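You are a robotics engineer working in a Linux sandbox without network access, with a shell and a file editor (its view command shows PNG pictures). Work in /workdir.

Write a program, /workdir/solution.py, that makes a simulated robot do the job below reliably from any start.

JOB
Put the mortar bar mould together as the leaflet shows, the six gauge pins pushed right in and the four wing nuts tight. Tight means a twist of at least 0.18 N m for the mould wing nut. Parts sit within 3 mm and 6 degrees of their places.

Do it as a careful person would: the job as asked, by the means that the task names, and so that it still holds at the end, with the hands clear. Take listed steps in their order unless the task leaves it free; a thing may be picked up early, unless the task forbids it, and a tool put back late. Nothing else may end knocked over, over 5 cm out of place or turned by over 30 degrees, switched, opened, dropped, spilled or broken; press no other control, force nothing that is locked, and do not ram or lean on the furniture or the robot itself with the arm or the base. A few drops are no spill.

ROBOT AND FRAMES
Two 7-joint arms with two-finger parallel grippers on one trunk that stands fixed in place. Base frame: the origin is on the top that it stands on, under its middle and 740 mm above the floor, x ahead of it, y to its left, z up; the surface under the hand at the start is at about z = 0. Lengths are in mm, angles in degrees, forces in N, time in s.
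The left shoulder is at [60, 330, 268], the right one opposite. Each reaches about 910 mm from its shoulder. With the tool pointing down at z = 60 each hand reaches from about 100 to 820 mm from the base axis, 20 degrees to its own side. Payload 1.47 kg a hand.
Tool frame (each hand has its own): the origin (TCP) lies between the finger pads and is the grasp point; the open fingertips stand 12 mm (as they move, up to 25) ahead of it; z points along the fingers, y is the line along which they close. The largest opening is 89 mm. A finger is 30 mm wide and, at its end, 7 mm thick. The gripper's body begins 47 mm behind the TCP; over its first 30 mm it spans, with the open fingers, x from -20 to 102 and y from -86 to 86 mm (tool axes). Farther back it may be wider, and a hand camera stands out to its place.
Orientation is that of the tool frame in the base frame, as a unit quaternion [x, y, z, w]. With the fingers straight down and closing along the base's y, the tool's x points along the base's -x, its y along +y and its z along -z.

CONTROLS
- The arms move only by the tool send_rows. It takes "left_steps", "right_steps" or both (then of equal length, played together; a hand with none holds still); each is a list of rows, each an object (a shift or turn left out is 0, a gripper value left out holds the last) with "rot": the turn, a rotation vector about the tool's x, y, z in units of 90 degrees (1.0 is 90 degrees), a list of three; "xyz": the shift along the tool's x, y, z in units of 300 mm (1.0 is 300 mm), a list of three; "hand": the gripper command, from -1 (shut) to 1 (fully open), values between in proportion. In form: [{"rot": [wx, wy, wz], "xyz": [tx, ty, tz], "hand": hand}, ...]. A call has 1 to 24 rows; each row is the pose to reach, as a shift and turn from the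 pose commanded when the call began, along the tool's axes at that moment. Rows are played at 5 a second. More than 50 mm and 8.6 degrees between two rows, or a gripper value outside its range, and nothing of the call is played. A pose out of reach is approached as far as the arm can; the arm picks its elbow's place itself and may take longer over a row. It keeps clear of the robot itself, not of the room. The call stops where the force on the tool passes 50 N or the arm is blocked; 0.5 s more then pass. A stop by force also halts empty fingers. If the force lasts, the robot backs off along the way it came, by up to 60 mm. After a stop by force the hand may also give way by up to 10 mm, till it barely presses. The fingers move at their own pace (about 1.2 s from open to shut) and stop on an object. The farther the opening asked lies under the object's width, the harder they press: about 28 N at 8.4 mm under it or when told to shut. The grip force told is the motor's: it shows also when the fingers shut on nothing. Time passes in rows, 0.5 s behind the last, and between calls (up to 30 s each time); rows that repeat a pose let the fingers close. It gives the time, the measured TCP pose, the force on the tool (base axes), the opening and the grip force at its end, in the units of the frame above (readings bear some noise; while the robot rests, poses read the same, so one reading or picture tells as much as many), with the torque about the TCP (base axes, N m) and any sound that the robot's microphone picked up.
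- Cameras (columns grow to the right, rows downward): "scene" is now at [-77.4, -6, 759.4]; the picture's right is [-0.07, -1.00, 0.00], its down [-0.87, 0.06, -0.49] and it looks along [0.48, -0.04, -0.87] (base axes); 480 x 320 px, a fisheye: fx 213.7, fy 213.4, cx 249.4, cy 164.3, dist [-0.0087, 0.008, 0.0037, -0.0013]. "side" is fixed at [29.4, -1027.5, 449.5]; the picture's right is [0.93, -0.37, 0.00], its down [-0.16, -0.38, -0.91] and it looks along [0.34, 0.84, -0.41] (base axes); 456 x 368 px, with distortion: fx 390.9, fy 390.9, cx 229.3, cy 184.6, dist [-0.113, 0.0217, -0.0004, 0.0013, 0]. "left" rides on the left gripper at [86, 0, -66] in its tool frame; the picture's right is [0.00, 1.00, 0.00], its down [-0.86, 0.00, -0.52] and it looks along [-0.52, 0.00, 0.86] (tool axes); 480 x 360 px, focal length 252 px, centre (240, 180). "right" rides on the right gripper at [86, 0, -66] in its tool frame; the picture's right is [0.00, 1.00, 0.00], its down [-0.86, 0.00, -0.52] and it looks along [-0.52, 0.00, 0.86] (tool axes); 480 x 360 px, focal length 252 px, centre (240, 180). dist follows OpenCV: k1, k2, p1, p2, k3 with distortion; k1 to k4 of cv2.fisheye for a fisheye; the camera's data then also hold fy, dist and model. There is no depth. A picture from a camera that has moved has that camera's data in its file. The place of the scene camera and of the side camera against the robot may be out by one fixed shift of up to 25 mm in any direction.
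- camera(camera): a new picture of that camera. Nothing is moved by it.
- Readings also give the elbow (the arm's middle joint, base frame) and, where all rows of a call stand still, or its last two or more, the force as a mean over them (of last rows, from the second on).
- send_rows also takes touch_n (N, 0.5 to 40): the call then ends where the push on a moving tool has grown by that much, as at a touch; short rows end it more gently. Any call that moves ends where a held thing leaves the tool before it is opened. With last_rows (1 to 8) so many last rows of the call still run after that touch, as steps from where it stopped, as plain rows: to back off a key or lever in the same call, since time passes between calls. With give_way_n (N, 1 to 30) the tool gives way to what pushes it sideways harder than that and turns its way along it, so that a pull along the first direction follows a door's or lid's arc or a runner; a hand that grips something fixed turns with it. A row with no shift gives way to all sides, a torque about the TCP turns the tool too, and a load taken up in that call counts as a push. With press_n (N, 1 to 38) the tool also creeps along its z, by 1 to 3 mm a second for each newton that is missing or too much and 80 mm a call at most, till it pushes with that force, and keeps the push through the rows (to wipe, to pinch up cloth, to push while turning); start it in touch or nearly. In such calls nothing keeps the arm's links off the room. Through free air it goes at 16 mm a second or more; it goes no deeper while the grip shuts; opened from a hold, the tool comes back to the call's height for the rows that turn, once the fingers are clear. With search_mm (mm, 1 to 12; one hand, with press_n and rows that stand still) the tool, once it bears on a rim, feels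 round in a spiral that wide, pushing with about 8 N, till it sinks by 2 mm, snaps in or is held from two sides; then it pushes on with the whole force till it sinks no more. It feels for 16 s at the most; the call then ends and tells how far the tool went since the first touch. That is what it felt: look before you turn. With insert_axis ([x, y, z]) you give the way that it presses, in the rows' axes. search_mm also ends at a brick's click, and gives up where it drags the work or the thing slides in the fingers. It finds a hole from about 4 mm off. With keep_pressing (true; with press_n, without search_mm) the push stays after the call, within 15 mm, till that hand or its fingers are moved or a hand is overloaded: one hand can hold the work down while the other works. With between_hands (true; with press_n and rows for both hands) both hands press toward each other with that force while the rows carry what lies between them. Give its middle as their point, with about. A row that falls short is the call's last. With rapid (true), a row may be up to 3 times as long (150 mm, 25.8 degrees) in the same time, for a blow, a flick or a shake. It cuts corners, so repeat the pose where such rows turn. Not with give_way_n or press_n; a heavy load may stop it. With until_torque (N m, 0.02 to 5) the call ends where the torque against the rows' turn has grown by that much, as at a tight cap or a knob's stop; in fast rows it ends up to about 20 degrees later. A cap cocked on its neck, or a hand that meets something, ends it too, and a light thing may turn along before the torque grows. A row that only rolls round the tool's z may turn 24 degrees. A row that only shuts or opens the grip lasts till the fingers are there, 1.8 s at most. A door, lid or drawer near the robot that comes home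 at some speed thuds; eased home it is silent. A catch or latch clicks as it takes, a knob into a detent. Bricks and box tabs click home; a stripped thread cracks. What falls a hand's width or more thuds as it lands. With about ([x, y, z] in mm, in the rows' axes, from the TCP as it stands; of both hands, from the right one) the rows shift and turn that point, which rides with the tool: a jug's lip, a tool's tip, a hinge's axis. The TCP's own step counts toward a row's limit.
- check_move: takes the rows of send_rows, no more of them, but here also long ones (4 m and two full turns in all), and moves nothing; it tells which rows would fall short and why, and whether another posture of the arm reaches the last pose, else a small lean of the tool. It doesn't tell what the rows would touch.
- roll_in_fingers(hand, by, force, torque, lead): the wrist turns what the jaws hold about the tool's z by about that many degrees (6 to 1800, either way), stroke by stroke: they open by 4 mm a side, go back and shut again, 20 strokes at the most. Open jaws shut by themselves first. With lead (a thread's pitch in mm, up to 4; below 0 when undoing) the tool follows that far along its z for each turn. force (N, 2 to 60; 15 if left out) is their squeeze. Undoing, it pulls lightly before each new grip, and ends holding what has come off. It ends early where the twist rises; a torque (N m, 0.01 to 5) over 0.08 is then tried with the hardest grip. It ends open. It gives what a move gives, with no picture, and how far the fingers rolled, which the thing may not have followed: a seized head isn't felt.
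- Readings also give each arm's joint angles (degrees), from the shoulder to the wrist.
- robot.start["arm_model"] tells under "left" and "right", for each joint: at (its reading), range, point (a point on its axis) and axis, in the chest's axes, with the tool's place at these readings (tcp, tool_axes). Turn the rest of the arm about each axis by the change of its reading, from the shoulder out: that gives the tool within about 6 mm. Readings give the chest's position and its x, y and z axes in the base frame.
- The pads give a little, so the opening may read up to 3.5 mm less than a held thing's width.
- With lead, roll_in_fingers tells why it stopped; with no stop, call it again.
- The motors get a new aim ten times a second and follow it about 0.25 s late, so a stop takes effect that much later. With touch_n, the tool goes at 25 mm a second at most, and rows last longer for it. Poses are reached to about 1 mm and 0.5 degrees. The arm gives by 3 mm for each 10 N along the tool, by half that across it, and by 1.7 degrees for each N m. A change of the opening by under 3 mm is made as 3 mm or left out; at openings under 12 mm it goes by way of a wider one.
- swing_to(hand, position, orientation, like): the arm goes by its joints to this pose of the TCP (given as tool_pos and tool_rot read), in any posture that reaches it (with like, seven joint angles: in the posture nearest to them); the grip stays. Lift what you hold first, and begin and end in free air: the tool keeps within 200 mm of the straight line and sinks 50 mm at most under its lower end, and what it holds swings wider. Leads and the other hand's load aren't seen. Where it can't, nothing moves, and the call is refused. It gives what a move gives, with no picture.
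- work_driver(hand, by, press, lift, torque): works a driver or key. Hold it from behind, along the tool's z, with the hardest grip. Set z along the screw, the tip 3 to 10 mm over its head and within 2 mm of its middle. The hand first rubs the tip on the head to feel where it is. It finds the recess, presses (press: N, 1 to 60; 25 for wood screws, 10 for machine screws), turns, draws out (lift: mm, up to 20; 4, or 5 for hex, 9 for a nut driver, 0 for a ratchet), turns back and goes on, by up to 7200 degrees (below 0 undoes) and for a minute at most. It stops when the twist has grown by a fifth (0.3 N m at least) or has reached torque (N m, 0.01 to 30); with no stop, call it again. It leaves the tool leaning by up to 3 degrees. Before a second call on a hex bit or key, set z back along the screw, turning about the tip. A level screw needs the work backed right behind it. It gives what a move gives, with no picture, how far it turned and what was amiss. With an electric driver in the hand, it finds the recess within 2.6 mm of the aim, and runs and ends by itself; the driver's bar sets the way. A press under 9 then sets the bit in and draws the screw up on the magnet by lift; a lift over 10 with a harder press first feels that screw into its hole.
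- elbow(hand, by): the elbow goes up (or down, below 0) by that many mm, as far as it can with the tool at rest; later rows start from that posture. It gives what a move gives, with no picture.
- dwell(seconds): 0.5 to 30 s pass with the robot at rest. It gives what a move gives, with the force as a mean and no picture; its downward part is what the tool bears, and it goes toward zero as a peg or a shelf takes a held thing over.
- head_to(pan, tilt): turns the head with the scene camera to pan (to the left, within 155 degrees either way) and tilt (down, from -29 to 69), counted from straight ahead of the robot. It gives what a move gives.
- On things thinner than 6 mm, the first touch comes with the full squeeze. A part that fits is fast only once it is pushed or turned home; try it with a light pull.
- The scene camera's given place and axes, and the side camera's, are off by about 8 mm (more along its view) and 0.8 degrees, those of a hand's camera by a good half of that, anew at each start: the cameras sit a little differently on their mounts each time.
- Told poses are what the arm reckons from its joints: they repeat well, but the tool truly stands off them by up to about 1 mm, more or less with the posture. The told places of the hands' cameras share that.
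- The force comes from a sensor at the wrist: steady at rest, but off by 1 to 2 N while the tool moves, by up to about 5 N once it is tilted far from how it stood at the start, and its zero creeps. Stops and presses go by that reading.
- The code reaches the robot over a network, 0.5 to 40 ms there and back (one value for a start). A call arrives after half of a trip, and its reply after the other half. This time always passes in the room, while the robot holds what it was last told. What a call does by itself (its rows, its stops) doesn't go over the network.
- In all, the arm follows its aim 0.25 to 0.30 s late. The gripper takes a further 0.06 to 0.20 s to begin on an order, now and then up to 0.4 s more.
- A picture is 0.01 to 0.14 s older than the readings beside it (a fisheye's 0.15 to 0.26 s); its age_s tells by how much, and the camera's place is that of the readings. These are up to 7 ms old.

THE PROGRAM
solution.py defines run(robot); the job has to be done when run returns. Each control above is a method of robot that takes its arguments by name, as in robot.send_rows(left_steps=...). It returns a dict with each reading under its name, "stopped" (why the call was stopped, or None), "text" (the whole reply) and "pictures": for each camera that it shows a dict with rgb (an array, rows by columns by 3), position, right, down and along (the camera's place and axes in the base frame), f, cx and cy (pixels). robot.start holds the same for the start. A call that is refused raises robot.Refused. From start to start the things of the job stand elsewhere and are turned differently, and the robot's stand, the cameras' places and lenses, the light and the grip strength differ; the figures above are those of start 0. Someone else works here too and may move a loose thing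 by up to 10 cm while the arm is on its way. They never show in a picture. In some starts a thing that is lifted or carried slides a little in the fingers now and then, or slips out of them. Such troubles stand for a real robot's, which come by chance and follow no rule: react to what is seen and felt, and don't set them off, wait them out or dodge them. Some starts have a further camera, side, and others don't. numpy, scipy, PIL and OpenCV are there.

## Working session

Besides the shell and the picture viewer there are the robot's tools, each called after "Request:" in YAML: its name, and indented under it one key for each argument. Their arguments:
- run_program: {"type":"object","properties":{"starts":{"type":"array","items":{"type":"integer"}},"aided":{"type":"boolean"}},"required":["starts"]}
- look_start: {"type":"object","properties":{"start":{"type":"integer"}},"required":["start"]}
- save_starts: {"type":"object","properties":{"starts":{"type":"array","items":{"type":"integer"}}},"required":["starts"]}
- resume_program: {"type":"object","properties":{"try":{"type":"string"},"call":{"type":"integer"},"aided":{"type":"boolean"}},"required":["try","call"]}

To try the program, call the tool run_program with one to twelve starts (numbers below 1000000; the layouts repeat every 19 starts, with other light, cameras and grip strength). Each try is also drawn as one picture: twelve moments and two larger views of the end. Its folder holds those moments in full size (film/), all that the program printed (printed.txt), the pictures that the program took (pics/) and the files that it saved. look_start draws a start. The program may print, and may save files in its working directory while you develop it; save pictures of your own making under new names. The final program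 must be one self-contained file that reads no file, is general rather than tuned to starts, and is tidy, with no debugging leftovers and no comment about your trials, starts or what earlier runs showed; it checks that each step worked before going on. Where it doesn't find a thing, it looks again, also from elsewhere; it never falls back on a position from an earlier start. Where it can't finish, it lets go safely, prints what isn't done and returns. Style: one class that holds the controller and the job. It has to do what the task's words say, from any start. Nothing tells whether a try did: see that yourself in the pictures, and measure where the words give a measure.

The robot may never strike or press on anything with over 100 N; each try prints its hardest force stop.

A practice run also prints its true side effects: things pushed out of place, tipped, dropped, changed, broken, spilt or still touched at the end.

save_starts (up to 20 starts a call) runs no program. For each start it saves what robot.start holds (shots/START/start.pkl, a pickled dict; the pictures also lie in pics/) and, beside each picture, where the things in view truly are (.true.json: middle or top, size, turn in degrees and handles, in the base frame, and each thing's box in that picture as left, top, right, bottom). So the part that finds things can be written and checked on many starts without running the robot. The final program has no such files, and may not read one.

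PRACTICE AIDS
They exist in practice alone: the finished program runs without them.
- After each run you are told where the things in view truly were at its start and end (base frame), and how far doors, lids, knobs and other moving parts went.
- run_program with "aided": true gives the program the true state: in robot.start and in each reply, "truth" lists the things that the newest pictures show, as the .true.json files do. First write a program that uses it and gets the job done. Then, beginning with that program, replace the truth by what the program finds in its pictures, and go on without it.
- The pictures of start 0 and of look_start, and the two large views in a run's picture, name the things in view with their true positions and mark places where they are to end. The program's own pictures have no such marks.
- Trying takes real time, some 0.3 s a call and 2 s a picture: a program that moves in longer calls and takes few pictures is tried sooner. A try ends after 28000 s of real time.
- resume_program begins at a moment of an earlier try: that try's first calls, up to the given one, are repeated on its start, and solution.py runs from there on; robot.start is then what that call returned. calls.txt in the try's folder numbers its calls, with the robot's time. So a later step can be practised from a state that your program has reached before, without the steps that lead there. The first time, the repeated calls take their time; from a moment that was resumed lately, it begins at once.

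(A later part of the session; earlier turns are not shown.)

```bash
cd /workdir/dev; cat d_arm.py e_parts.py
```

```text
# ---------------------------------------------------------------- the arm: kinematics and bulk

def arm_from(model, chest):
    axes, points = carry(frame(axes=chest[:3, :3]), model['axis']), carry(chest, model['point'])
    cross = np.array([np.cross(np.eye(3), a) for a in unit(axes)])
    tool = chest @ frame(model['tcp'], Rotation.from_matrix(np.array(model['tool_axes']).T).as_matrix())
    arm = Bag(at=np.array(model['at'], float), limits=np.array(model['range'], float), axes=unit(axes),
              points=points, cross=cross, tool=tool, roll=np.sign(axes[6] @ tool[:3, 2]))
    # Spheres (link, middle, radius), laid out on the arm as it stands with all joints at 0.
    zero = link_frames(arm, np.zeros((1, 7)))[0]
    at_zero = np.array([carry(zero[i], points[i]) for i in range(7)])
    shoulder, elbow, wrist = at_zero[1], at_zero[3], at_zero[5]
    out = np.array([0.0, np.sign(shoulder[1]), 0.0])
    spheres = [(0, shoulder, 52), (1, shoulder - 68 * out, 50), (1, shoulder - 65 * out + 100 * UP, 50),
               (1, shoulder + 140 * UP, 50), (2, shoulder + 220 * UP, 50), (2, elbow, 52),
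               (3, elbow + 62 * out, 50), (3, elbow + 62 * out + (-77, 0, 75), 50),
               (3, wrist - 215 * UP, 50), (4, wrist - 140 * UP, 46), (4, wrist - 70 * UP + 45 * out, 42),
               (4, wrist + 48 * out, 42), (5, wrist, 42)]
    arm.link = np.array([s[0] for s in spheres])
    arm.middles = np.array([carry(inv(zero[s[0]]), s[1]) for s in spheres])
    arm.radii = np.array([s[2] for s in spheres], float)
    return arm


def link_frames(arm, joints):
    """How each link has moved from the model's posture, for many postures at once."""
    angle = np.radians(joints - arm.at)[..., None, None]
    spin = np.eye(3) + np.sin(angle) * arm.cross + (1 - np.cos(angle)) * (arm.cross @ arm.cross)
    links = np.zeros(joints.shape + (4, 4))
    links[..., :3, :3] = spin
    links[..., :3, 3] = arm.points - (spin @ arm.points[..., None])[..., 0]
    links[..., 3, 3] = 1
    for i in range(1, 7):
        links[:, i] = links[:, i - 1] @ links[:, i]
    return links


def tool_frames(arm, joints):
    return link_frames(arm, joints)[:, 6] @ arm.tool


def link_spheres(arm, joints):
    links = link_frames(arm, joints)[:, arm.link]
    return (links[..., :3, :3] @ arm.middles[..., None])[..., 0] + links[..., :3, 3]



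def solve(arm, goals, joints, rounds):
    """Newton steps toward the tool frames, with the third joint held; also tells which postures got there."""
    joints = np.array(joints, float)
    for _ in range(rounds):
        links = link_frames(arm, joints)
        tools = links[:, 6] @ arm.tool
        axes = (links[..., :3, :3] @ arm.axes[..., None])[..., 0]
        points = (links[..., :3, :3] @ arm.points[..., None])[..., 0] + links[..., :3, 3]
        jacobian = np.concatenate([np.cross(axes, tools[:, None, :3, 3] - points), 250 * axes], axis=2)
        jacobian[:, 2] = 0
        twist = np.cross(tools[:, :3, :3], goals[:, :3, :3], axis=1).sum(axis=2) / 2
        miss = np.concatenate([goals[:, :3, 3] - tools[:, :3, 3], 250 * twist], axis=1)
        step = np.linalg.solve(jacobian @ np.swapaxes(jacobian, 1, 2) + 30 * np.eye(7), jacobian @ miss[..., None])
        joints += np.degrees(step[..., 0]) / np.maximum(np.abs(step).max(axis=1) / 0.45, 1)
    return joints, (np.linalg.norm(miss, axis=1) < 0.5) & (np.sum(tools[:, :3, :3] * goals[:, :3, :3], (1, 2)) > 2.9)


def postures(arm, goals):
    """For each tool frame, postures with the elbow swung out by different amounts, and which of them are real."""
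    way = goals[:, :3, 3] - 247 * goals[:, :3, 2] - arm.points[0]
    azimuth = np.arctan2(way[:, 1], way[:, 0])
    lean = np.arctan2(goals[:, 0, 2] * np.cos(azimuth) + goals[:, 1, 2] * np.sin(azimuth), -goals[:, 2, 2])
    out, up = np.hypot(way[:, 0], way[:, 1]) - 76 * np.cos(lean), way[:, 2] - 76 * np.sin(lean)
    bend = np.arccos(np.clip((out ** 2 + up ** 2 - 298 ** 2 - 351 ** 2) / (2 * 298 * 351), -0.99, 0.97))
    joints = np.zeros((len(goals), 7))
    joints[:, 0] = np.degrees(azimuth) * arm.axes[0, 2]
    joints[:, 1] = np.degrees(np.arctan2(out, up) - np.arctan2(351 * np.sin(bend), 298 + 351 * np.cos(bend))) - 10
    joints[:, 3] = np.degrees(bend) + 23
    joints[:, 5] = 180 - np.degrees(lean) - joints[:, 1] - joints[:, 3]
    rest = np.swapaxes(tool_frames(arm, joints)[:, :3, :3], 1, 2) @ goals[:, :3, :3]
    joints[:, 6] = np.degrees(np.arctan2(rest[:, 1, 0] - rest[:, 0, 1], rest[:, 0, 0] + rest[:, 1, 1])) * arm.roll
    found = [solve(arm, goals, joints, 9)]
    for sign in (1, -1):
        joints = found[0][0].copy()
        for swivel in (22, 45, 70):
            joints[:, 2] = sign * swivel
            found.append(solve(arm, goals, joints, 6))
            joints = found[-1][0].copy()
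    return wrap(np.stack([f[0] for f in found], axis=1)), np.stack([f[1] for f in found], axis=1)


def strain(arm, joints):
    """How awkward postures are: near a joint's end, a straight elbow or wrist, or swung far out."""
    room = np.minimum(joints - arm.limits[:, 0], arm.limits[:, 1] - joints)
    room[..., 3] = np.minimum(room[..., 3], joints[..., 3] - 30)
    room[..., 5] = np.minimum(room[..., 5], np.abs(joints[..., 5]) - 6)
    cost = (np.maximum(30 - room, 0) ** 2).sum(axis=-1) / 200 + (joints[..., 2] / 60) ** 2
    return np.where(room.min(axis=-1) > 5, cost, np.inf)


def grown(solids, margin):
    return [planes - (0, 0, 0, margin) for planes in solids]


def clearance(middles, radii, solids):
    """For each row of spheres, the least distance to any of the convex solids."""
    starts = np.cumsum([0] + [len(planes) for planes in solids[:-1]])
    planes = np.vstack(solids).astype(np.float32)
    heights = middles.astype(np.float32) @ planes[:, :3].T + planes[:, 3]
    return (np.maximum.reduceat(heights, starts, axis=-1).min(axis=-1) - radii).min(axis=-1)


def sphere_gap(middles, radii, others, other_radii):
    squares = (middles ** 2).sum(axis=-1)[..., None] + (others ** 2).sum(axis=-1)[..., None, :]
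    apart = np.sqrt(np.maximum(squares - 2 * middles @ np.swapaxes(others, -1, -2), 0))
    return (apart - radii[:, None] - other_radii).min(axis=(-1, -2))


def carry_all(frames, points):
    return np.asarray(points, float) @ np.swapaxes(frames[..., :3, :3], -1, -2) + frames[..., None, :3, 3]
# ---------------------------------------------------------------- the parts
# base: origin under its middle, end plates run along y.  bars: origin under the middle, x along them,
# a plate's grooves face +y.  pin: origin on its axis at the head's shoulder, x to the tip.
# nut: origin under the hub, z along the thread, x along the wings.

BASE_TOP, BAR_HEIGHT, STUD_TOP = 12.0, 40.0, 65.0
MOULD_TOP = BASE_TOP + BAR_HEIGHT
STUDS = [(x, y) for x in (-86.0, 86.0) for y in (-91.0, 91.0)]
GROOVES = (-75.0, -25.0, 25.0, 75.0)
PIN_HOLES = (-50.0, 0.0, 50.0)
HALF = {'plate': (100.0, 6.0), 'wall': (82.5, 5.0)}
COUNT = {'plate': 2, 'wall': 4, 'pin': 6, 'nut': 4}
PIN_LYING = shift(z=7)
NUT_LYING = shift(y=10.5, z=6) @ turn(x=90)
NUT_UPTURNED = shift(z=21) @ turn(x=180)
NUT_ROLLS = [turn(z=roll) for roll in (0, -7, 7, -14, 14)]
NUT_NOD = shift(0, -6, 11) @ turn(x=23) @ shift(0, 6, -11)
PLACES = {
    'plate': [flat(-86, 0, -90, BASE_TOP), flat(86, 0, 90, BASE_TOP)],
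    'wall': [flat(0, y, 0, BASE_TOP) for y in GROOVES],
    'pin': [flat(x, y, 180 * (x > 0), BASE_TOP + 20) for x in (-92, 92) for y in PIN_HOLES],
    'nut': [flat(x, y, 0, MOULD_TOP) for x, y in STUDS],
}


def block(x0, x1, y0, y1, z0, z1):
    return prism_solid(rect(x0, x1, y0, y1), z0, z1)


def base_shape():
    slab = rect(-101.7, 101.7, -107.7, 107.7)
    rods = [((x, y, BASE_TOP + 3), (x, y, STUD_TOP - 2), 2.9) for x, y in STUDS]
    body = shape(prism_lines(slab, 0.4, BASE_TOP - 0.4), [prism_solid(slab, 0.4, BASE_TOP - 0.4)], rods, step=4.0)
    body.solids += [prism_solid(ngon(2.9, 6) + stud, BASE_TOP, STUD_TOP) for stud in STUDS]
    return body


def plate_shape(step=2.5, least=1):
    cuts = [x + side * 5.4 for x in GROOVES for side in (-1, 1)]
    outline = [(-99.9, -5.95), (99.9, -5.95), (99.9, 5.95)]
    for x in GROOVES[::-1]:
        outline += [(x + 5.4, 5.95), (x + 5.4, 3), (x - 5.4, 3), (x - 5.4, 5.95)]
    lines = prism_lines(np.array(outline + [(-99.9, 5.95)]), 0.1, 39.9)
    ends = [-99.9] + cuts + [99.9]
    solids = [block(-99.9, 99.9, -5.95, 3, 0.1, 39.9)]
    solids += [block(a, b, -5.95, 5.95, 0.1, 39.9) for a, b in zip(ends[::2], ends[1::2])]
    for x in (-91, 91):
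        lines += loop(lift(ngon(3.5, 14) + (x, 0), 39.9))
    for x, y in itertools.product(PIN_HOLES, (-5.95, 5.95)):
        lines += loop(lift(ngon(3.1, 14), 0, shift(x, y, 20) @ turn(x=90)))
    return shape(lines, solids, step=step, least=least)


def wall_shape(step=2.0, least=1):
    outline = rect(-82.4, 82.4, -4.9, 4.9)
    return shape(prism_lines(outline, 0.1, 39.9), [prism_solid(outline, 0.1, 39.9)], step=step, least=least)


def pin_shape():
    along = turn(y=90)
    head, shaft = ngon(8.0, 6, 30), ngon(3.0, 8)
    body = shape(prism_lines(0.98 * head, -15.8, -0.4, along) + loop(lift(ngon(1.8, 8), 23.8, along)),
                 [prism_solid(0.98 * head, -15.8, -0.4, along), prism_solid(ngon(2.9, 8), 0, 22, along)],
                 [((1, 0, 0), (21, 0, 0), 2.95)], step=1.2)
    body.brass = [np.vstack([lift(head, z, along) for z in (-16, 0)])]
    body.steel = [np.vstack([lift(shaft, z, along) for z in (0, 23)])]
    return body


def nut_shape():
    wing = np.array([(5.3, 2), (8, 2), (17.4, 11), (18, 17), (16.4, 20.2), (13, 21), (10.4, 19), (5.3, 11)])
    hub = ngon(6.0, 18)
    sides = [turn(x=90), turn(z=180) @ turn(x=90)]
    lines = loop(lift(hub, 0)) + loop(lift(hub, 11)) + loop(lift(ngon(3.0, 12), 11))
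    for side, z in itertools.product(sides, (-1.5, 1.5)):
        lines += loop(lift(wing, z, side))[:-1]
    body = shape(lines, [prism_solid(hub, 0, 11)] + [prism_solid(wing, -1.5, 1.5, side) for side in sides],
                 [((0, 0, 0.5), (0, 0, 10.5), 6.0)], step=1.2)
    body.brass = [np.vstack([lift(hub, z) for z in (0, 11)])]
    body.brass += [np.vstack([lift(wing, z, side) for z in (-1.5, 1.5)]) for side in sides]
    body.steel = []
    return body


SHAPES = {'base': base_shape(), 'plate': plate_shape(), 'wall': wall_shape(), 'pin': pin_shape(), 'nut': nut_shape()}
WALL_TOP = shape([((-78, y, 39.9), (78, y, 39.9)) for y in (-4.9, 4.9)], SHAPES['wall'].solids, step=5.0)
CLOSE_SHAPES = dict(SHAPES, plate=plate_shape(4.0, 8), wall=wall_shape(4.0, 14))
BOXES = {'plate': (-100, 100, -6, 6, 0, 40), 'wall': (-82.5, 82.5, -5, 5, 0, 40),
         'pin': (-16, 24, -8, 8, -7, 7), 'nut': (-18, 18, -6, 6, 0, 21)}


def middle(kind, pose):
    return carry(pose, np.reshape(BOXES[kind], (3, 2)).mean(axis=1))


def wall_place(plates, i):
    """Where a wall stands on the base, going by the grooves of the end plates."""
    a, b = (carry(plate, (sign * GROOVES[i], 3, 0)) for plate, sign in zip(plates, (-1, 1)))
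    return flat(*(a + b)[:2] / 2, np.degrees(np.arctan2(b[1] - a[1], b[0] - a[0])), BASE_TOP)


def is_lying(kind, pose):
    return kind == 'nut' and abs(pose[2, 2]) < 0.5


def box_solid(box, pose):
    return block(*box) @ inv(pose)


def joined(bodies):
    """One shape made of (shape, frame) pairs."""
    return Bag(points=np.vstack([carry(t, b.points) for b, t in bodies]), step=4.0,
               tangents=np.vstack([b.tangents @ t[:3, :3].T for b, t in bodies]),
               owner=np.concatenate([b.owner for b, _ in bodies]),
               solids=[planes for b, t in bodies for planes in placed_solids(b, t)],
               rods=[(carry(t, p), carry(t, q), r) for b, t in bodies for p, q, r in b.rods])


# The workplace, in the frame of the leaflet's foot: the leaflet leans in front of the bench's back wall.
LEAFLET_FACE = turn(y=-60)
LEAFLET_SIDE = np.array([(-3.0, 0), (200, 0), (200, 268), (150, 268)])
LEAFLET_SHEET = shape(loop(lift(rect(0, 300, -210, 210), 0, LEAFLET_FACE)), step=4.0)
BENCH = rect(-600, 190, -630, 630)
BENCH_TOP = np.array([[0.0, 0, 1, 0]])
WALLS = [np.array([[-1.0, 0, 0, 222], [0, 0, 1, -475]]), np.array([[-1.0, 0, 0, 250]]), np.array([[0.0, 1, 0, 780]])]


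# ---------------------------------------------------------------- the gripper, and the robot's fixed parts

CAMERA_MOUNT = shift(86.1, 0, -65.5) @ turn(y=-31.12) @ turn(z=90)
SHOULDERS = {'left': np.array([60.0, 330.0]), 'right': np.array([60.0, -330.0])}
PEDESTALS = [planes for xy in SHOULDERS.values()
             for planes in (prism_solid(ngon(82, 12) + xy, 0, 215), prism_solid(ngon(94, 12) + xy, 0, 90))]
POLE = [prism_solid(ngon(54, 8), 0, 82), block(-95, 82, -26, 26, 78, 116),
        prism_solid(ngon(27, 8), 0, 760, shift(-5, 0, 100) @ turn(y=-15))]
STAND = [np.vstack([lift(ngon(radius, 12) + xy, z) for z in (0, top)])
         for xy in SHOULDERS.values() for radius, top in ((72, 14), (56, 215))]
STAND += [np.vstack([lift(rect(-42, 60, y - 28, y + 28), z) for z in (0, 52)]) for y in (330, -330)]
STAND += [np.vstack([lift(ngon(56, 12), z) for z in (0, 82)]),
          np.vstack([lift(rect(-95, 84, -28, 28), z) for z in (76, 118)]),
          np.vstack([lift(ngon(30, 12), z, shift(-5, 0, 100) @ turn(y=-15)) for z in (0, 560)])]


def fingertip(width):
    """How far the fingertips stand ahead of the TCP at an opening."""
    return 24.8 - 55 + np.sqrt(55 ** 2 - ((width - 18) / 2) ** 2)


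def finger_shape(width):
    """The stretches of the fingers' outline that the hand camera sees clearly."""
    tip, lines = fingertip(width), []
    for s in (1, -1):
        inner, outer = s * width / 2, s * (width / 2 + 6.9)
        lines += [((-11, inner, tip - 0.6), (11, inner, tip - 0.6)),
                  ((-15.1, inner, tip - 36), (-15.1, inner, tip - 6)),
                  ((15.1, outer, tip - 19), (15.1, outer, tip - 4)),
                  ((15.1, inner + s * 3.2, tip - 1.5), (15.1, inner + s * 6.2, tip - 1.5))]
    return shape(lines, step=1.0)


def finger_boxes(width):
    """Boxes (x0, x1, y0, y1, z0, z1) round the pads, their ribs and their hinges."""
    tip, y = fingertip(width), width / 2
    boxes = [(-15.2, 15.2, y, y + 7, tip - 41, tip), (-11, 11, y + 5, y + 14, tip - 48, tip - 19),
             (-17, 19, y + 1, y + 22, tip - 70, tip - 41), (-17, 19, y + 8, y + 45, tip - 90, tip - 56)]
    return boxes + [(x0, x1, -y1, -y0, z0, z1) for x0, x1, y0, y1, z0, z1 in boxes]


def box_corners(box):
    return np.array(list(itertools.product(box[0:2], box[2:4], box[4:6])), float)


def hand_spheres(width):
    """Rows of (x, y, z, radius) in the tool's frame that fill the gripper and the wrist."""
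    tip, y = fingertip(width), width / 2
    half = [(x, y + 3.5, tip - z, 3.5) for x in (-12.2, -4, 4, 12.2) for z in (3, 12, 22, 33)]
    half += [(0, y + 7, tip - 26, 7), (-6, y + 10, tip - 50, 12), (6, y + 10, tip - 50, 12),
             (0, y + 26, tip - 68, 17), (0, 30, -70, 23), (0, 16, -110, 37)]
    spheres = half + [(x, -v, z, r) for x, v, z, r in half]
    spheres += [(0, 0, -68, 23), (86, 0, -68, 19), (60, 0, -90, 12), (-40, 0, -84, 20), (-40, 0, -106, 20)]
    return np.array(spheres + [(0, 0, z, 42) for z in (-155, -200, -245)], float)


def load_spheres(kind, grip):
    """The same for a part that is held at grip (its frame in the tool's frame)."""
    if kind in HALF:
        length, radius = HALF[kind]
        rows = [(x, 0, z, radius) for x in np.linspace(radius - length, length - radius, 9) for z in (radius, 34)]
    elif kind == 'pin':
        rows = [(-8, 0, 0, 7), (8, 0, 0, 3), (21, 0, 0, 3)]
    else:
        rows = [(0, 0, 6, 6), (-14, 0, 16, 4), (14, 0, 16, 4)]
    rows = np.array(rows, float)
    return np.column_stack([carry(grip, rows[:, :3]), rows[:, 3]])



def overlap(a, b):
    """Whether two sightings are of the same spot, so that only one of them can be right."""
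    for one, other in ((a, b), (b, a)):
        inside = carry(inv(one.pose), middle(other.kind, other.pose))
        box = np.reshape(BOXES[one.kind], (3, 2))
        if np.all((inside > box[:, 0] - 14) & (inside < box[:, 1] + 14)):
            return True
    return False
```

```bash
cd /workdir/dev; cat f_find.py g_holds.py h_main.py
```

```text
# ---------------------------------------------------------------- finding things in pictures

def make_view(picture, correction=np.eye(4), offset=np.eye(4)):
    axes = np.column_stack([picture['right'], picture['down'], picture['along']])
    told = offset @ frame(picture['position'], Rotation.from_matrix(axes).as_matrix())
    image = cv2.GaussianBlur(picture['rgb'].astype(np.float32), (0, 0), 0.6)
    logs = np.log(image + 8)
    return Bag(image=image, told=told, camera=told @ correction, tool=told @ inv(CAMERA_MOUNT),
               f=np.array([picture['f'], picture.get('fy', picture['f'])]), dist=picture.get('dist'),
               centre=np.array([picture['cx'], picture['cy']]) - 0.5, free=np.ones(image.shape[:2], np.float32),
               warm=logs[..., 0] - logs[..., 2], green=logs[..., 1] - logs[..., 0], light=logs.mean(axis=2))


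def cover(view, corners, mask=None, value=0.0):
    """Paint over the outline of a convex body, given by its corners."""
    local = carry(inv(view.camera), corners)
    front, behind = local[local[:, 2] >= 10], local[local[:, 2] < 10]
    cuts = [a + (b - a) * (a[2] - 10) / (a[2] - b[2]) for a in front for b in behind]
    if len(front):
        pixels = project(view, np.vstack([front] + cuts), np.eye(4))
        hull = cv2.convexHull(np.clip(pixels * 8, -3e5, 3e5).astype(np.int32))
        cv2.fillConvexPoly(view.free if mask is None else mask, hull, value, shift=3)


def cover_spheres(view, spheres):
    cube = box_corners((-1, 1, -1, 1, -1, 1))
    ball = np.vstack([cube * 0.62, np.eye(3) * 1.07, np.eye(3) * -1.07])
    for sphere in spheres:
        if carry(inv(view.camera), sphere[:3])[2] > 0.3 * sphere[3]:
            cover(view, sphere[:3] + ball * sphere[3])


def plane_grid(x_range, y_range, step, z=0.0):
    x, y = np.meshgrid(np.arange(*x_range, step), np.arange(*y_range, step), indexing='ij')
    return np.dstack([x, y, np.full(x.shape, z)]).astype(float)


def read(view, channel, points):
    """A channel's values at places in the room, and whether the picture shows these places."""
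    pixels = project(view, points)
    shown = sample(view.free, pixels, cv2.BORDER_CONSTANT) > 0.99
    return sample(channel, pixels), shown & (carry(inv(view.camera), points)[..., 2] > 10)


def edge_evidence(view, pixels, along, blur=1.0):
    """0 to 1: whether the picture has an edge of that direction at these pixels."""
    cache = vars(view).setdefault('tensors', {})
    if blur not in cache:
        gx, gy = (cv2.Scharr(view.image, cv2.CV_32F, i, 1 - i) / 32 for i in (1, 0))
        tensor = np.dstack([(gx * gx).mean(axis=2), (gx * gy).mean(axis=2), (gy * gy).mean(axis=2)])
        cache[blur] = cv2.GaussianBlur(tensor, (0, 0), blur)
    j = sample(cache[blur], pixels)
    u, v = along[..., 0], along[..., 1]
    across = np.sqrt(np.maximum(j[..., 0] * v * v - 2 * j[..., 1] * u * v + j[..., 2] * u * u, 0))
    lengthwise = np.sqrt(np.maximum(j[..., 0] * u * u + 2 * j[..., 1] * u * v + j[..., 2] * v * v, 0))
    strength = np.maximum(across - 1.3 * lengthwise - 0.5, 0)
    return strength / (strength + 3)


def edge_scores(view, points, tangents, locals_, blur):
    """The edge evidence of the same samples under many frames, as seen from the camera."""
    turned = np.swapaxes(locals_[:, :3, :3], 1, 2)
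    placed = points @ turned + locals_[:, None, :3, 3]
    pixels = project(view, placed, np.eye(4))
    along = unit(project(view, placed + tangents @ turned, np.eye(4)) - pixels)
    return edge_evidence(view, pixels, along, blur), pixels


def spot_base(view, around=None):
    """The green base, roughly: a frame that may be out by a quarter turn."""
    step = 4.0
    grid = plane_grid((-100, 900), (-700, 700), step, BASE_TOP)
    (green, shown), (light, _) = (read(view, channel, grid) for channel in (view.green, view.light))
    shown &= light > np.log(20)
    near = shown & (np.linalg.norm(grid - ((330, 0, 0) if around is None else around), axis=2) < 400)
    if near.sum() < 500:
        return None
    is_green = shown & (green > np.percentile(green[near], 25) + 0.2)
    is_green = ndimage.binary_opening(ndimage.binary_closing(is_green, iterations=4), iterations=6)
    labels, count = ndimage.label(is_green)
    patches = [grid[labels == i + 1] for i in range(count)]
    patches = [p for p in patches if 0.3 < len(p) * step ** 2 / (204 * 216) < 1.4]
    if not patches:
        return None
    origin = np.zeros(3) if around is None else around
    patch = max(patches, key=lambda p: min(len(p) * step ** 2, 43000) - 20 * np.linalg.norm(p.mean(axis=0) - origin))
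    (x, y), _, yaw = cv2.minAreaRect(patch[:, :2].astype(np.float32))
    return flat(x, y, yaw)


def leaflet_match(views, poses):
    """How well the leaflet's light sheet and dark figures show at each of the poses (-1 to 1)."""
    up, side = np.meshgrid(np.arange(8, 300, 14.0), np.arange(-203, 210, 14.0), indexing='ij')
    dark = (np.abs(side + 128) < 50) & (np.abs(up - 62) < 52)
    for y, x, wide, high in ((24, 62, 75, 46), (150, 185, 50, 28), (48, 188, 30, 18), (-55, 190, 38, 24)):
        dark |= np.abs(side - y) / wide + np.abs(up - x) / high < 1
    places = carry_all(poses @ LEAFLET_FACE, np.column_stack([up.ravel(), side.ravel(), np.zeros(up.size)]))
    total = 0
    for view in views:
        blur = 6 * view.f[0] / np.linalg.norm(places.mean(axis=(0, 1)) - view.camera[:3, 3])
        value, shown = read(view, cv2.GaussianBlur(np.exp(view.light), (0, 0), blur), places)
        count = np.maximum(shown.sum(axis=1, keepdims=True), 1)
        a, b = ((c - (c * shown).sum(axis=1, keepdims=True) / count) * shown for c in (value, -1.0 * dark.ravel()))
        total += (a * b).sum(1) / np.sqrt(((a * a).sum(1) + 1) * ((b * b).sum(1) + 15))
    return total / len(views)


def settle_leaflet(views, pose):
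    for size in (16, 12, 8, 4, 2):
        poses = np.array([pose @ flat(size * i, size * j, size * k / 4)
                          for i, j, k in itertools.product((-1, 0, 1), repeat=3)])
        match = leaflet_match(views, poses)
        pose = poses[match.argmax()]
    return Bag(pose=pose, match=float(match.max()))


def spot_leaflet(views, base):
    """The leaflet's foot, with x pointing away from its reader; it stands somewhere behind the base."""
    leads = []
    for yaw in np.arange(-120, 121, 7.5):
        poses = np.array([flat(*base[:2, 3], yaw) @ shift(x, y)
                          for x in range(130, 440, 24) for y in range(-240, 241, 24)])
        match = leaflet_match(views[-1:], poses)
        leads.append((match.max(), poses[match.argmax()]))
    leads.sort(key=lambda lead: -lead[0])
    return max((settle_leaflet(views, pose) for _, pose in leads[:5]), key=lambda found: found.match)


def guess_camera(views):
    """The hand camera's shift on its mount, roughly, from the fingers' outline at several openings."""
    offsets = np.array(list(itertools.product(np.arange(-18, 19, 1.5), np.arange(-18, 19, 1.5), range(-15, 16, 3))))
    locals_ = np.repeat(inv(CAMERA_MOUNT)[None], len(offsets), axis=0)
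    locals_[:, :3, 3] -= offsets
    total = 0
    for view in views:
        body = finger_shape(view.width)
        evidence, pixels = edge_scores(view, body.points[::3], body.tangents[::3], locals_, 1.8)
        pads = [(x, s * (view.width / 2 + 3), fingertip(view.width) - z) for s in (1, -1)
                for x, z in ((15, 5), (15, 15), (0, 4), (-11, 5), (-11, 20))]
        light = sample(view.light, project(view, carry_all(locals_, pads), np.eye(4)))
        total += evidence.mean(axis=1) - 0.3 * light.mean(axis=1)
    return shift(*offsets[total.argmax()])


def fit_level(view, body, pose, pivot, blockers, spread, reaches, lean=np.eye(4)):
    """Fit a thing that rests on something level: shift, turn, a little height, and maybe a roll about its own z."""
    blockers = [planes @ view.camera for planes in blockers]

    def place(x):
        return shift(*pivot) @ flat(*x[:4]) @ shift(*-pivot) @ pose

    result = fit(lambda x: [(view, body, inv(view.camera) @ place(x) @ lean @ turn(z=sum(x[4:])), blockers, False)],
                 spread, reaches)
    result.pose, result.lean = place(result.x), lean @ turn(z=sum(result.x[4:]))
    return result


def fit_flat(view, kind, pose, blockers, spread, reaches, leans=(*NUT_ROLLS, NUT_NOD)):
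    """The pose found is a level one; a lying nut may lean from it till one wing or both touch the bench."""
    leans, spread = (leans, spread + (3,)) if is_lying(kind, pose) else ([np.eye(4)], spread)
    fits = [fit_level(view, SHAPES[kind], pose, middle(kind, pose), blockers, spread, reaches, lean) for lean in leans]
    result = max(fits, key=lambda found: found.score)
    result.kind = kind
    return result


def bar_merit(view, kind, pose, blockers, least_ends=2):
    """0 to 1: how well a bar's ends, its other edges and its colour show where they should."""
    local = inv(view.camera) @ pose
    edges = seen_edges(view, SHAPES[kind], local, [planes @ view.camera for planes in blockers])
    found, contrast = find_edges(view, edges, 2)
    good = (np.abs(found) < 0.9) * np.clip((contrast - 1.5) / 4, 0, 1)
    length = HALF[kind][0]
    x, z = edges.points[:, 0], edges.points[:, 2]
    ends = [good[at_end].mean() for at_end in (x > length - 0.5, x < 0.5 - length) if at_end.sum() >= 3]
    line = carry(pose, [(v, -1.5 * (kind == 'plate'), BAR_HEIGHT) for v in np.linspace(-0.8, 0.8, 17) * length])
    warm, shown = read(view, view.warm, line)
    if shown.mean() < 0.5 or len(ends) < least_ends or (z > 39).sum() < 40:
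        return 0.0
    grey = np.mean(np.clip((view.bench_warm - warm[shown]) / 0.15, 0, 1))
    return float(grey * (good.mean() + min(ends)) / 2)


def groove_side(view, pose):
    """Above 0 if a plate's grooves are on its +y side, below 0 if on the other."""
    contrast = []
    for side in (1, -1):
        grooves = [(x + d, side * 4.7, BAR_HEIGHT) for x in GROOVES for d in (-2.5, 2.5)]
        lands = [(x + 4.2 * d, side * 4.7, BAR_HEIGHT) for x in GROOVES for d in (-2.5, 2.5)]
        (a, shown), (b, also) = (read(view, view.image, carry(pose, p)) for p in (grooves, lands))
        both = shown & also
        contrast.append(np.linalg.norm((a - b)[both].mean(axis=0)) if both.any() else 0.0)
    return (contrast[0] - contrast[1]) / (sum(contrast) + 6)


def find_bars(view, blockers, around=None):
    """Upright walls and end plates: every long straight edge is tried as a bar's top edge."""
    grey = np.clip(np.exp(view.light) - 8 + 60 * (view.warm - view.bench_warm), 0, 255)
    detector = cv2.createLineSegmentDetector(cv2.LSD_REFINE_STD, 0.8, 0.6, 1.2)
    channels = (grey, view.image[..., 2], np.clip(150 + 300 * (view.warm - view.bench_warm), 0, 255))
    segments = [detector.detect(c.astype(np.uint8))[0] for c in channels]
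    segments = np.vstack([np.zeros((0, 1, 4))] + [s for s in segments if s is not None]).reshape(-1, 2, 2)
    segments = segments[sample(view.open, segments.mean(axis=1)) > 0.5]
    guesses = []
    for a, b in on_plane(view, segments, BAR_HEIGHT):
        span = np.linalg.norm(b - a)
        if not 30 < span < 230 or (around is not None and np.linalg.norm((a + b)[:2] / 2 - around[:2]) > 230):
            continue
        line = flat(*(a + b)[:2] / 2, np.degrees(np.arctan2(b[1] - a[1], b[0] - a[0])))
        for (kind, (length, half)), side in itertools.product(HALF.items(), (1, -1)):
            slack = max(length - span / 2, 0) + 6
            poses = np.array([line @ shift(x, side * half) for x in np.arange(-slack, slack, 3.0)])
            guesses.append((kind,) + rate_bars(view, kind, poses))
    tried, bars = [], []
    for kind, merit, pose in sorted(guesses, key=lambda g: -g[1])[:60]:
        if merit < 0.2 or any(k == kind and gap(p, pose) < 5 for k, p in tried) or len(tried) > 20:
            continue
        tried.append((kind, pose))
        bar = fit_flat(view, kind, pose, blockers, spread=(4, 4, 3, 0.3), reaches=(3, 2, 1.5))
        if kind == 'plate':
            pose = bar.pose @ turn(z=180 * (groove_side(view, bar.pose) < 0))
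            bar = fit_flat(view, kind, pose, blockers, spread=(2, 2, 1, 0.3), reaches=(2, 1.5))
        bar.merit, bar.whole, bar.floor = bar_merit(view, kind, bar.pose, blockers), 1.0, 0.0
        bars.append(bar)
    kept = []
    for bar in sorted(bars, key=lambda b: -b.merit):
        overlaps = any(np.all(np.abs(carry(inv(k.pose), bar.pose[:3, 3])[:2]) < (120, 30)) for k in kept)
        if bar.merit > 0.4 and not overlaps:
            kept.append(bar)
    return kept


def rate_bars(view, kind, poses):
    """The best of some guesses at a bar, by the edges and the greyness of its top and by its foot."""
    length, half = HALF[kind]
    xs = np.linspace(-0.95, 0.95, 12) * length
    near = np.sign(carry(inv(poses[0]), view.camera[:3, 3])[1]) * half
    sides = [(x, y, z) for y, z in ((half, BAR_HEIGHT), (-half, BAR_HEIGHT), (near, 0)) for x in xs]
    ends = [(s * length, y * half, BAR_HEIGHT) for s in (1, -1) for y in (-0.4, 0, 0.4)]
    tangents = np.array([(1, 0, 0)] * len(sides) + [(0, 1, 0)] * len(ends), float)
    evidence, _ = edge_scores(view, np.array(sides + ends), tangents, inv(view.camera) @ poses, 1.0)
    top = np.array([(x, -0.2 * half, BAR_HEIGHT) for x in xs]) @ np.swapaxes(poses[:, :3, :3], 1, 2)
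    pixels = project(view, top + poses[:, None, :3, 3])
    grey = np.clip((view.bench_warm - sample(view.warm, pixels)) / 0.15, 0, 1)
    grey *= sample(view.open, pixels, cv2.BORDER_CONSTANT)
    merit = grey.mean(axis=1) * (0.65 * evidence[:, :len(sides)].mean(1) + 0.35 * evidence[:, len(sides):].mean(1))
    return float(merit.max()), poses[merit.argmax()]


def silhouette(view, pieces, pose, corner, size, zoom):
    canvas = np.zeros((size[1] * zoom, size[0] * zoom), np.uint8)
    for piece in pieces:
        pixels = (project(view, carry(pose, piece)) - corner + 0.5) * zoom - 0.5
        cv2.fillConvexPoly(canvas, cv2.convexHull((pixels * 16).astype(np.int32)), 255, shift=4)
    return cv2.resize(canvas, tuple(size), interpolation=cv2.INTER_AREA) / 255.0


def brass_map(view):
    """0 to 1: much warmer than the bench, or glaring pale yellow next to such a spot."""
    brass = np.clip((view.warm - view.bench_warm - 0.14) / 0.24, 0, 1)
    around = cv2.medianBlur(np.clip(view.light * 45, 0, 255).astype(np.uint8), 41) / 45
    around = np.maximum(around, view.bench_light - 0.1)
    glare = np.clip((view.light - around - 0.07) / 0.08, 0, 1) * np.clip((view.warm / view.bench_warm - 0.5) * 3, 0, 1)
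    return np.maximum(brass, glare * ndimage.binary_dilation(brass > 0.5, iterations=7))


def shows_brass(view, kind, pose):
    """Whether a pin or nut on the mould has the colour of brass for a good part."""
    drawn = silhouette(view, SHAPES[kind].brass, pose, (0, 0), view.free.shape[::-1], 1) * view.free > 0.5
    return drawn.sum() > 10 and np.mean(view.warm[drawn] > 0.5) > 0.2


def brass_match(view, kind, pose, brass, corner):
    """How well a pin or nut at pose explains a patch of the brass map, and the shift (px) that would help."""
< truncated lines 275-678 >
... attempt % 3][:60]:
                ways = []
                for tree in trees:
                    near = sorted(tree[1:], key=lambda way: np.linalg.norm(way[-1] - via))
                    ways.append(next((way for way in tree[:1] + near[:2] if clear(way[-1], via)), None))
                    if ways[-1] is not None:
                        tree.append(ways[-1] + [via])
                if ways[0] is not None and ways[1] is not None:
                    return ways[0][1:] + [via] + ways[1][::-1]
        raise Mishap('no free way for the arm')

    def travel(self, joints, pose=None):
        """Swing the working arm to a posture, in stretches over which the tool keeps near a straight line."""
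        arm = self.arms[self.hand]
        pending = self.route(joints)
        while pending:
            start, goal = self.reading('joint angles'), pending[0]
            path = tool_frames(arm, start + np.outer(np.linspace(0, 1, 15), goal - start))[:, :3, 3]
            bow = np.linalg.norm(path - np.linspace(path[0], path[-1], 15), axis=1).max()
            if bow > 110 or path[:, 2].min() < min(path[0, 2], path[-1, 2]) - 30:
                pending.insert(0, (start + goal) / 2)
                continue
            target = tool_frames(arm, goal[None])[0] if pose is None or len(pending) > 1 else pose
            told = inv(self.offsets[self.hand]) @ target
            try:
                self.now = self.robot.swing_to(hand=self.hand, position=told[:3, 3].tolist(), like=goal.tolist(),
                                               orientation=Rotation.from_matrix(told[:3, :3]).as_quat().tolist())
            except self.robot.Refused as refusal:
                if np.abs(goal - start).max() > 20:
                    pending.insert(0, (start + goal) / 2)
                    continue
                self.failed[self.hand] += [goal, joints]
                raise Mishap(f'swing refused: {refusal}') from None
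            self.skew[self.hand] = self.offsets[self.hand]
            self.aims[self.hand] = self.tool() if self.now['stopped'] else target
            self.check_load()
            if self.now['stopped']:
                self.failed[self.hand] += [self.reading('joint angles'), joints]
                raise Mishap(f'swing {self.now["stopped"]}')
            pending.pop(0)

    def park(self):
        joints = self.reading('joint angles')
        if np.abs(joints - REST)[:6].max() > 12:
            self.travel(np.append(REST[:6], np.clip(joints[6], -90, 90)))

    def use(self, hand):
        if hand != self.hand:
            self.park()
            self.hand = hand

    def effort(self, hand, joints):
        """A cost for getting that hand to these postures."""
        return np.abs(joints - self.reading('joint angles', hand)).max(axis=-1) / 300 + 0.5 * (hand != self.hand)

    # ------------------------------------------------------------ looking

    def look(self):
        """A picture from the working hand, with the robot masked out."""
        picture = self.robot.camera(camera=self.hand)['pictures'][self.hand]
        view = make_view(picture, self.mounts[self.hand], self.offsets[self.hand])
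        view.width = float(self.reading('width'))
        drift = view.tool @ inv(self.tool())
        self.skew[self.hand], self.aims[self.hand] = drift @ self.skew[self.hand], view.tool
        self.mask(view)
        return view

    def mask(self, view):
        view.free[:] = 1
        for box in finger_boxes(view.width):
            cover(view, carry(view.tool, box_corners(np.add(box, (-1, 1) * 3))))
        cover_spheres(view, self.arm_spheres(HANDS[self.hand == 'left']) + (0, 0, 0, 10))
        cover_spheres(view, self.arm_spheres(self.hand)[:6] + (0, 0, 0, 10))
        for corners in STAND:
            cover(view, corners)
        if self.load:
            cover(view, carry(view.tool @ self.load.grip, box_corners(np.add(BOXES[self.load.kind], (-0.8, 0.8) * 3))))

    def mask_bench(self, view):
        """Mark where the picture shows the bench or the base (floor) and the bench alone (open); take its colour."""
        view.floor = np.zeros_like(view.free)
        cover(view, np.vstack([lift(BENCH, z, self.leaflet) for z in (0, 30)]), view.floor, 1.0)
        cover(view, np.vstack([lift(LEAFLET_SIDE, z, self.leaflet @ turn(x=90)) for z in (-216, 216)]), view.floor)
        for kind, places in self.fitted.items():
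            for i in places:
                box = (-21, 21, -21, 21, 0, 30) if kind == 'nut' else np.add(BOXES[kind], (-2, 2) * 3)
                cover(view, carry(self.base @ PLACES[kind][i], box_corners(box)), view.floor)
        view.floor *= view.free
        view.open = view.floor.copy()
        cover(view, carry(self.base, box_corners((-103, 103, -109, 109, 0, BASE_TOP))), view.open)
        if view.open.sum() > 2000:
            self.tints[self.hand] = [float(np.median(channel[view.open > 0.5])) for channel in (view.warm, view.light)]
        view.bench_warm, view.bench_light = self.tints[self.hand]

    def viewpoints(self, hand, targets, distances, pitches, yaws=range(0, 360, 30)):
        """Tool poses that have a target in the upper middle of the picture, with their costs and joints."""
        poses = np.array([shift(*target) @ turn(z=yaw) @ DOWN @ turn(y=pitch - 22) @ shift(z=-distance)
                          @ turn(y=22) @ shift(*-CAMERA_MOUNT[:3, 3]) for target, distance, pitch, yaw
                          in itertools.product(targets, distances, pitches, yaws)])
        spheres = self.bulk(WIDE, self.loads[hand])
        costs, joints = self.stations(hand, poses[:, None], spheres, grown([BENCH_TOP], TRAVEL_FLOOR + 15))
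        return poses, costs, joints

    def look_at(self, target, distances, pitches, liking=lambda pose: 0.0, hands=HANDS, width=WIDE):
        options = []
        for hand in [self.hand] if self.load else hands:
            poses, costs, joints = self.viewpoints(hand, [target], distances, pitches)
            costs = costs + 2 * self.effort(hand, joints) + [liking(pose) for pose in poses]
            k = costs.argmin()
            options.append(Bag(hand=hand, pose=poses[k], joints=joints[k], cost=costs[k]))
        best = min(options, key=lambda option: option.cost)
        if not np.isfinite(best.cost):
            raise Mishap('no place to look from')
        self.use(best.hand)
        if self.load is None:
            self.jaws(width)
        self.travel(best.joints, best.pose)
        self.play([self.aim])
        return self.look()

    def head_view(self, pan, tilt):
        self.now = self.robot.head_to(pan=float(pan), tilt=float(tilt))
        self.now = self.robot.dwell(seconds=0.5)
        view = make_view(self.robot.camera(camera='scene')['pictures']['scene'])
        for hand in HANDS:
            cover_spheres(view, self.arm_spheres(hand) + (0, 0, 0, 10))
        return view

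    def get_bearings(self):
        """With both arms raised, find the base and the leaflet with the head camera."""
        for hand in HANDS:
            self.hand = hand
            self.travel(np.where((1, 0, 1, 0, 0, 0, 1), self.reading('joint angles'), REST))
            self.park()
        for pan in (0, 45, -45, 90, -90):
            first = self.head_view(pan, 60)
            base = spot_base(first)
            if base is None:
                continue
            second = self.head_view(np.degrees(np.arctan2(base[1, 3], base[0, 3] + 77)), 52)
            leaflet = spot_leaflet([first, second], base)
            if leaflet.match > 0.35:
                self.base, self.leaflet = base, leaflet.pose
                return
        raise Mishap('the base and the leaflet are not to be seen')

    def calibrate(self):
        """From the fingers and three views of the bare base: how the camera sits, and how high the arm truly is."""
        views = []
        for width in (WIDE, 50, 16):
            turns = [heading(view.tool) for view in views]
            views.append(self.look_at(self.base[:3, 3], (290, 340), (12, 28), lambda pose: sum(
                4 * max(0.0, 1 - abs(wrap(heading(pose) - other)) / 110) for other in turns), [self.hand], width))
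        rough = guess_camera(views)
        fingers = [finger_shape(view.width) for view in views]

        def own(mount):
            return [(view, body, inv(CAMERA_MOUNT @ mount), [], True) for view, body in zip(views, fingers)]

        rough = rough @ nudge(fit(lambda x: own(rough @ nudge(x)), (3, 3, 3, 0.5, 0.5, 0.5), (4, 3, 2, 1.5)).x)
        for view in views:
            view.camera = view.told @ rough
            self.mask(view)
        fits = [found for found in map(self.find_base, views) if found]
        if not fits:
            raise Mishap('the hand camera does not find the base')
        base = max(fits, key=lambda found: found.evidence).pose

        def layout(x):
            mount = rough @ nudge(x[:6])
            return own(mount) + [(view, SHAPES['base'], inv(view.told @ mount) @ base @ flat(*x[6:]), [], False)
                                 for view in views]

        result = fit(layout, (2, 2, 2, 0.6, 0.6, 0.6, 4, 4, 2, 2), (7, 5, 3, 2, 1.5, 1.5))
        if result.score < 0.55:
            raise Mishap('the hand camera could not be calibrated')
        base = base @ flat(*result.x[6:])
        self.mounts[self.hand], self.offsets[self.hand] = rough @ nudge(result.x[:6]), shift(z=-base[2, 3])
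        self.base = self.home = self.offsets[self.hand] @ base

    def find_base(self, view):
        """Find the bare base anywhere in a picture that shows most of it."""
        rough = spot_base(view, self.base[:3, 3])
        if rough is None:
            return None
        fits = []
        for quarter in range(4):
            pose = rough @ turn(z=90 * quarter)
            if abs(wrap(heading(pose) - heading(self.base))) <= 90:
                fits.append(fit_level(view, SHAPES['base'], pose, pose[:3, 3], [], (10, 10, 5, 0.5), (9, 6, 4, 3, 2, 1.5)))
        best = max(fits, key=lambda found: found.score)
        return best if best.score > 0.5 else None

    def read_leaflet(self):
        """Pin the leaflet down with the hand camera: parts may lie close to its foot."""
        ahead = self.leaflet[:3, 0]
        view = self.look_at(carry(self.leaflet, (30, 0, 50)), (340, 400), (30, 45),
                            lambda pose: 3 * (1 - unit(pose[:2, 0]) @ ahead[:2]))
        rough = settle_leaflet([view], self.leaflet)
        sheet = fit_level(view, LEAFLET_SHEET, rough.pose, rough.pose[:3, 3], [], (8, 8, 3, 0.5), (8, 5, 3, 2))
        if rough.match > 0.3:
            self.leaflet = sheet.pose if sheet.score > 0.4 else rough.pose
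        return rough, sheet

    def take_stock(self, view, around=None):
        """Bring the list of loose parts up to date with a picture."""
        self.mask_bench(view)
        blockers = self.mould()
        bars = find_bars(view, blockers, around)
        blockers = blockers + [box_solid(BOXES[bar.kind], bar.pose) for bar in bars]
        fallen = ('pin' if self.vacant('pin') else 'nut') if self.spilt else None
        brass = find_brass(view, self.base, blockers, around, fallen)
        for part in filter(self.on_bench, bars + brass):
            part.spot, part.misses = middle(part.kind, part.pose), 0
            part.trust = part.merit * part.whole * min(1.0, 300 / np.linalg.norm(part.spot - view.camera[:3, 3])) ** 0.5
            rivals = [old for old in self.loose if overlap(old, part)]
            if all(part.trust > 0.9 * old.trust for old in rivals) and part.trust > 0.35:
                self.loose = [old for old in self.loose if all(old is not rival for rival in rivals)] + [part]

    def look_down(self, spot):
        """Take stock from steeply above a spot, from where the mould hides the least of it."""
        ring, solids = spot + lift(ngon(14, 12), 2), grown(self.mould()[1:], 2)
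        view = self.look_at(spot, (230, 270), (0, 11, 22, 33, 44), lambda pose: self.dice.uniform(0, 0.5) + 8 * np.mean(
            hidden(ring, (pose @ CAMERA_MOUNT)[:3, 3], solids)))
        self.sight_mould(view, needed=False)
        self.take_stock(view, spot)

    def on_bench(self, part, margin=0.0):
        spot = carry(inv(self.leaflet), middle(part.kind, part.pose))[:2]
        return bool(np.all((spot > BENCH[0] + margin) & (spot < BENCH[2] - margin)))

    def missing(self, kind):
        """How many parts of a kind are unaccounted for."""
        return COUNT[kind] - len(self.fitted[kind]) - sum(part.kind == kind for part in self.loose)

    def search(self, enough, limit=14):
        """Look over the bench, each time where the least has been seen, till enough() parts are known."""
        cells = carry(self.leaflet, plane_grid((-590, 190), (-620, 630), 20.0).reshape(-1, 3))
        under = np.all(np.abs(carry(inv(self.base), cells)[:, :2]) < 110, axis=1)
        behind = np.all(np.abs(carry(inv(self.leaflet), cells)[:, :2] - (100, 0)) < (100, 210), axis=1)
        interest = sum(np.exp(-0.5 * (np.linalg.norm((cells - spot)[:, :2], axis=1) / reach) ** 2) / reach ** 2
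                       for spot, reach in [(self.base[:3, 3], 330)] + [(lead, 90) for lead in self.leads])
        interest *= ~under * ~behind
        if self.spilt and not enough():
            self.look_down(self.base[:3, 3] + (*self.dice.normal(0, 20, 2), BASE_TOP))
        self.leads = []
        targets = carry(self.leaflet, plane_grid((-520, 100), (-525, 530), 150.0).reshape(-1, 3))
        options = []
        for hand in HANDS:
            poses, costs, joints = self.viewpoints(hand, targets, (340,), (18, 36), range(0, 360, 60))
            for i in np.flatnonzero(costs < 3):
                options.append(Bag(hand=hand, pose=poses[i], cost=costs[i], joints=joints[i],
                                   sight=self.sight(poses[i] @ CAMERA_MOUNT, cells)))
        for _ in range(limit):
            if enough() or not options:
                return
            best = max(options, key=lambda o: interest @ o.sight / (4 + o.cost + 2 * self.effort(o.hand, o.joints)))
            options = [option for option in options if option is not best]
            try:
                self.use(best.hand)
                self.jaws(WIDE)
                self.travel(best.joints, best.pose)
            except Mishap:
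                continue
            view = self.look()
            self.take_stock(view)
            interest = interest * np.where(best.sight & (read(view, view.open, cells)[0] > 0.5), 0.2, 1.0)

    def sight(self, camera, points):
        """Which points a hand camera would show well."""
        x, y, z = carry(inv(camera), points).T
        good = (np.abs(x) < 0.8 * z) & (y > -0.55 * z) & (y < 0.25 * z)
        good &= np.linalg.norm(points[:, :2] - camera[:2, 3], axis=1) < 0.9 * camera[2, 3]
        good[good] = ~hidden(points[good], camera[:3, 3], self.room() + self.mould()[:1], margin=10)
        return good
```

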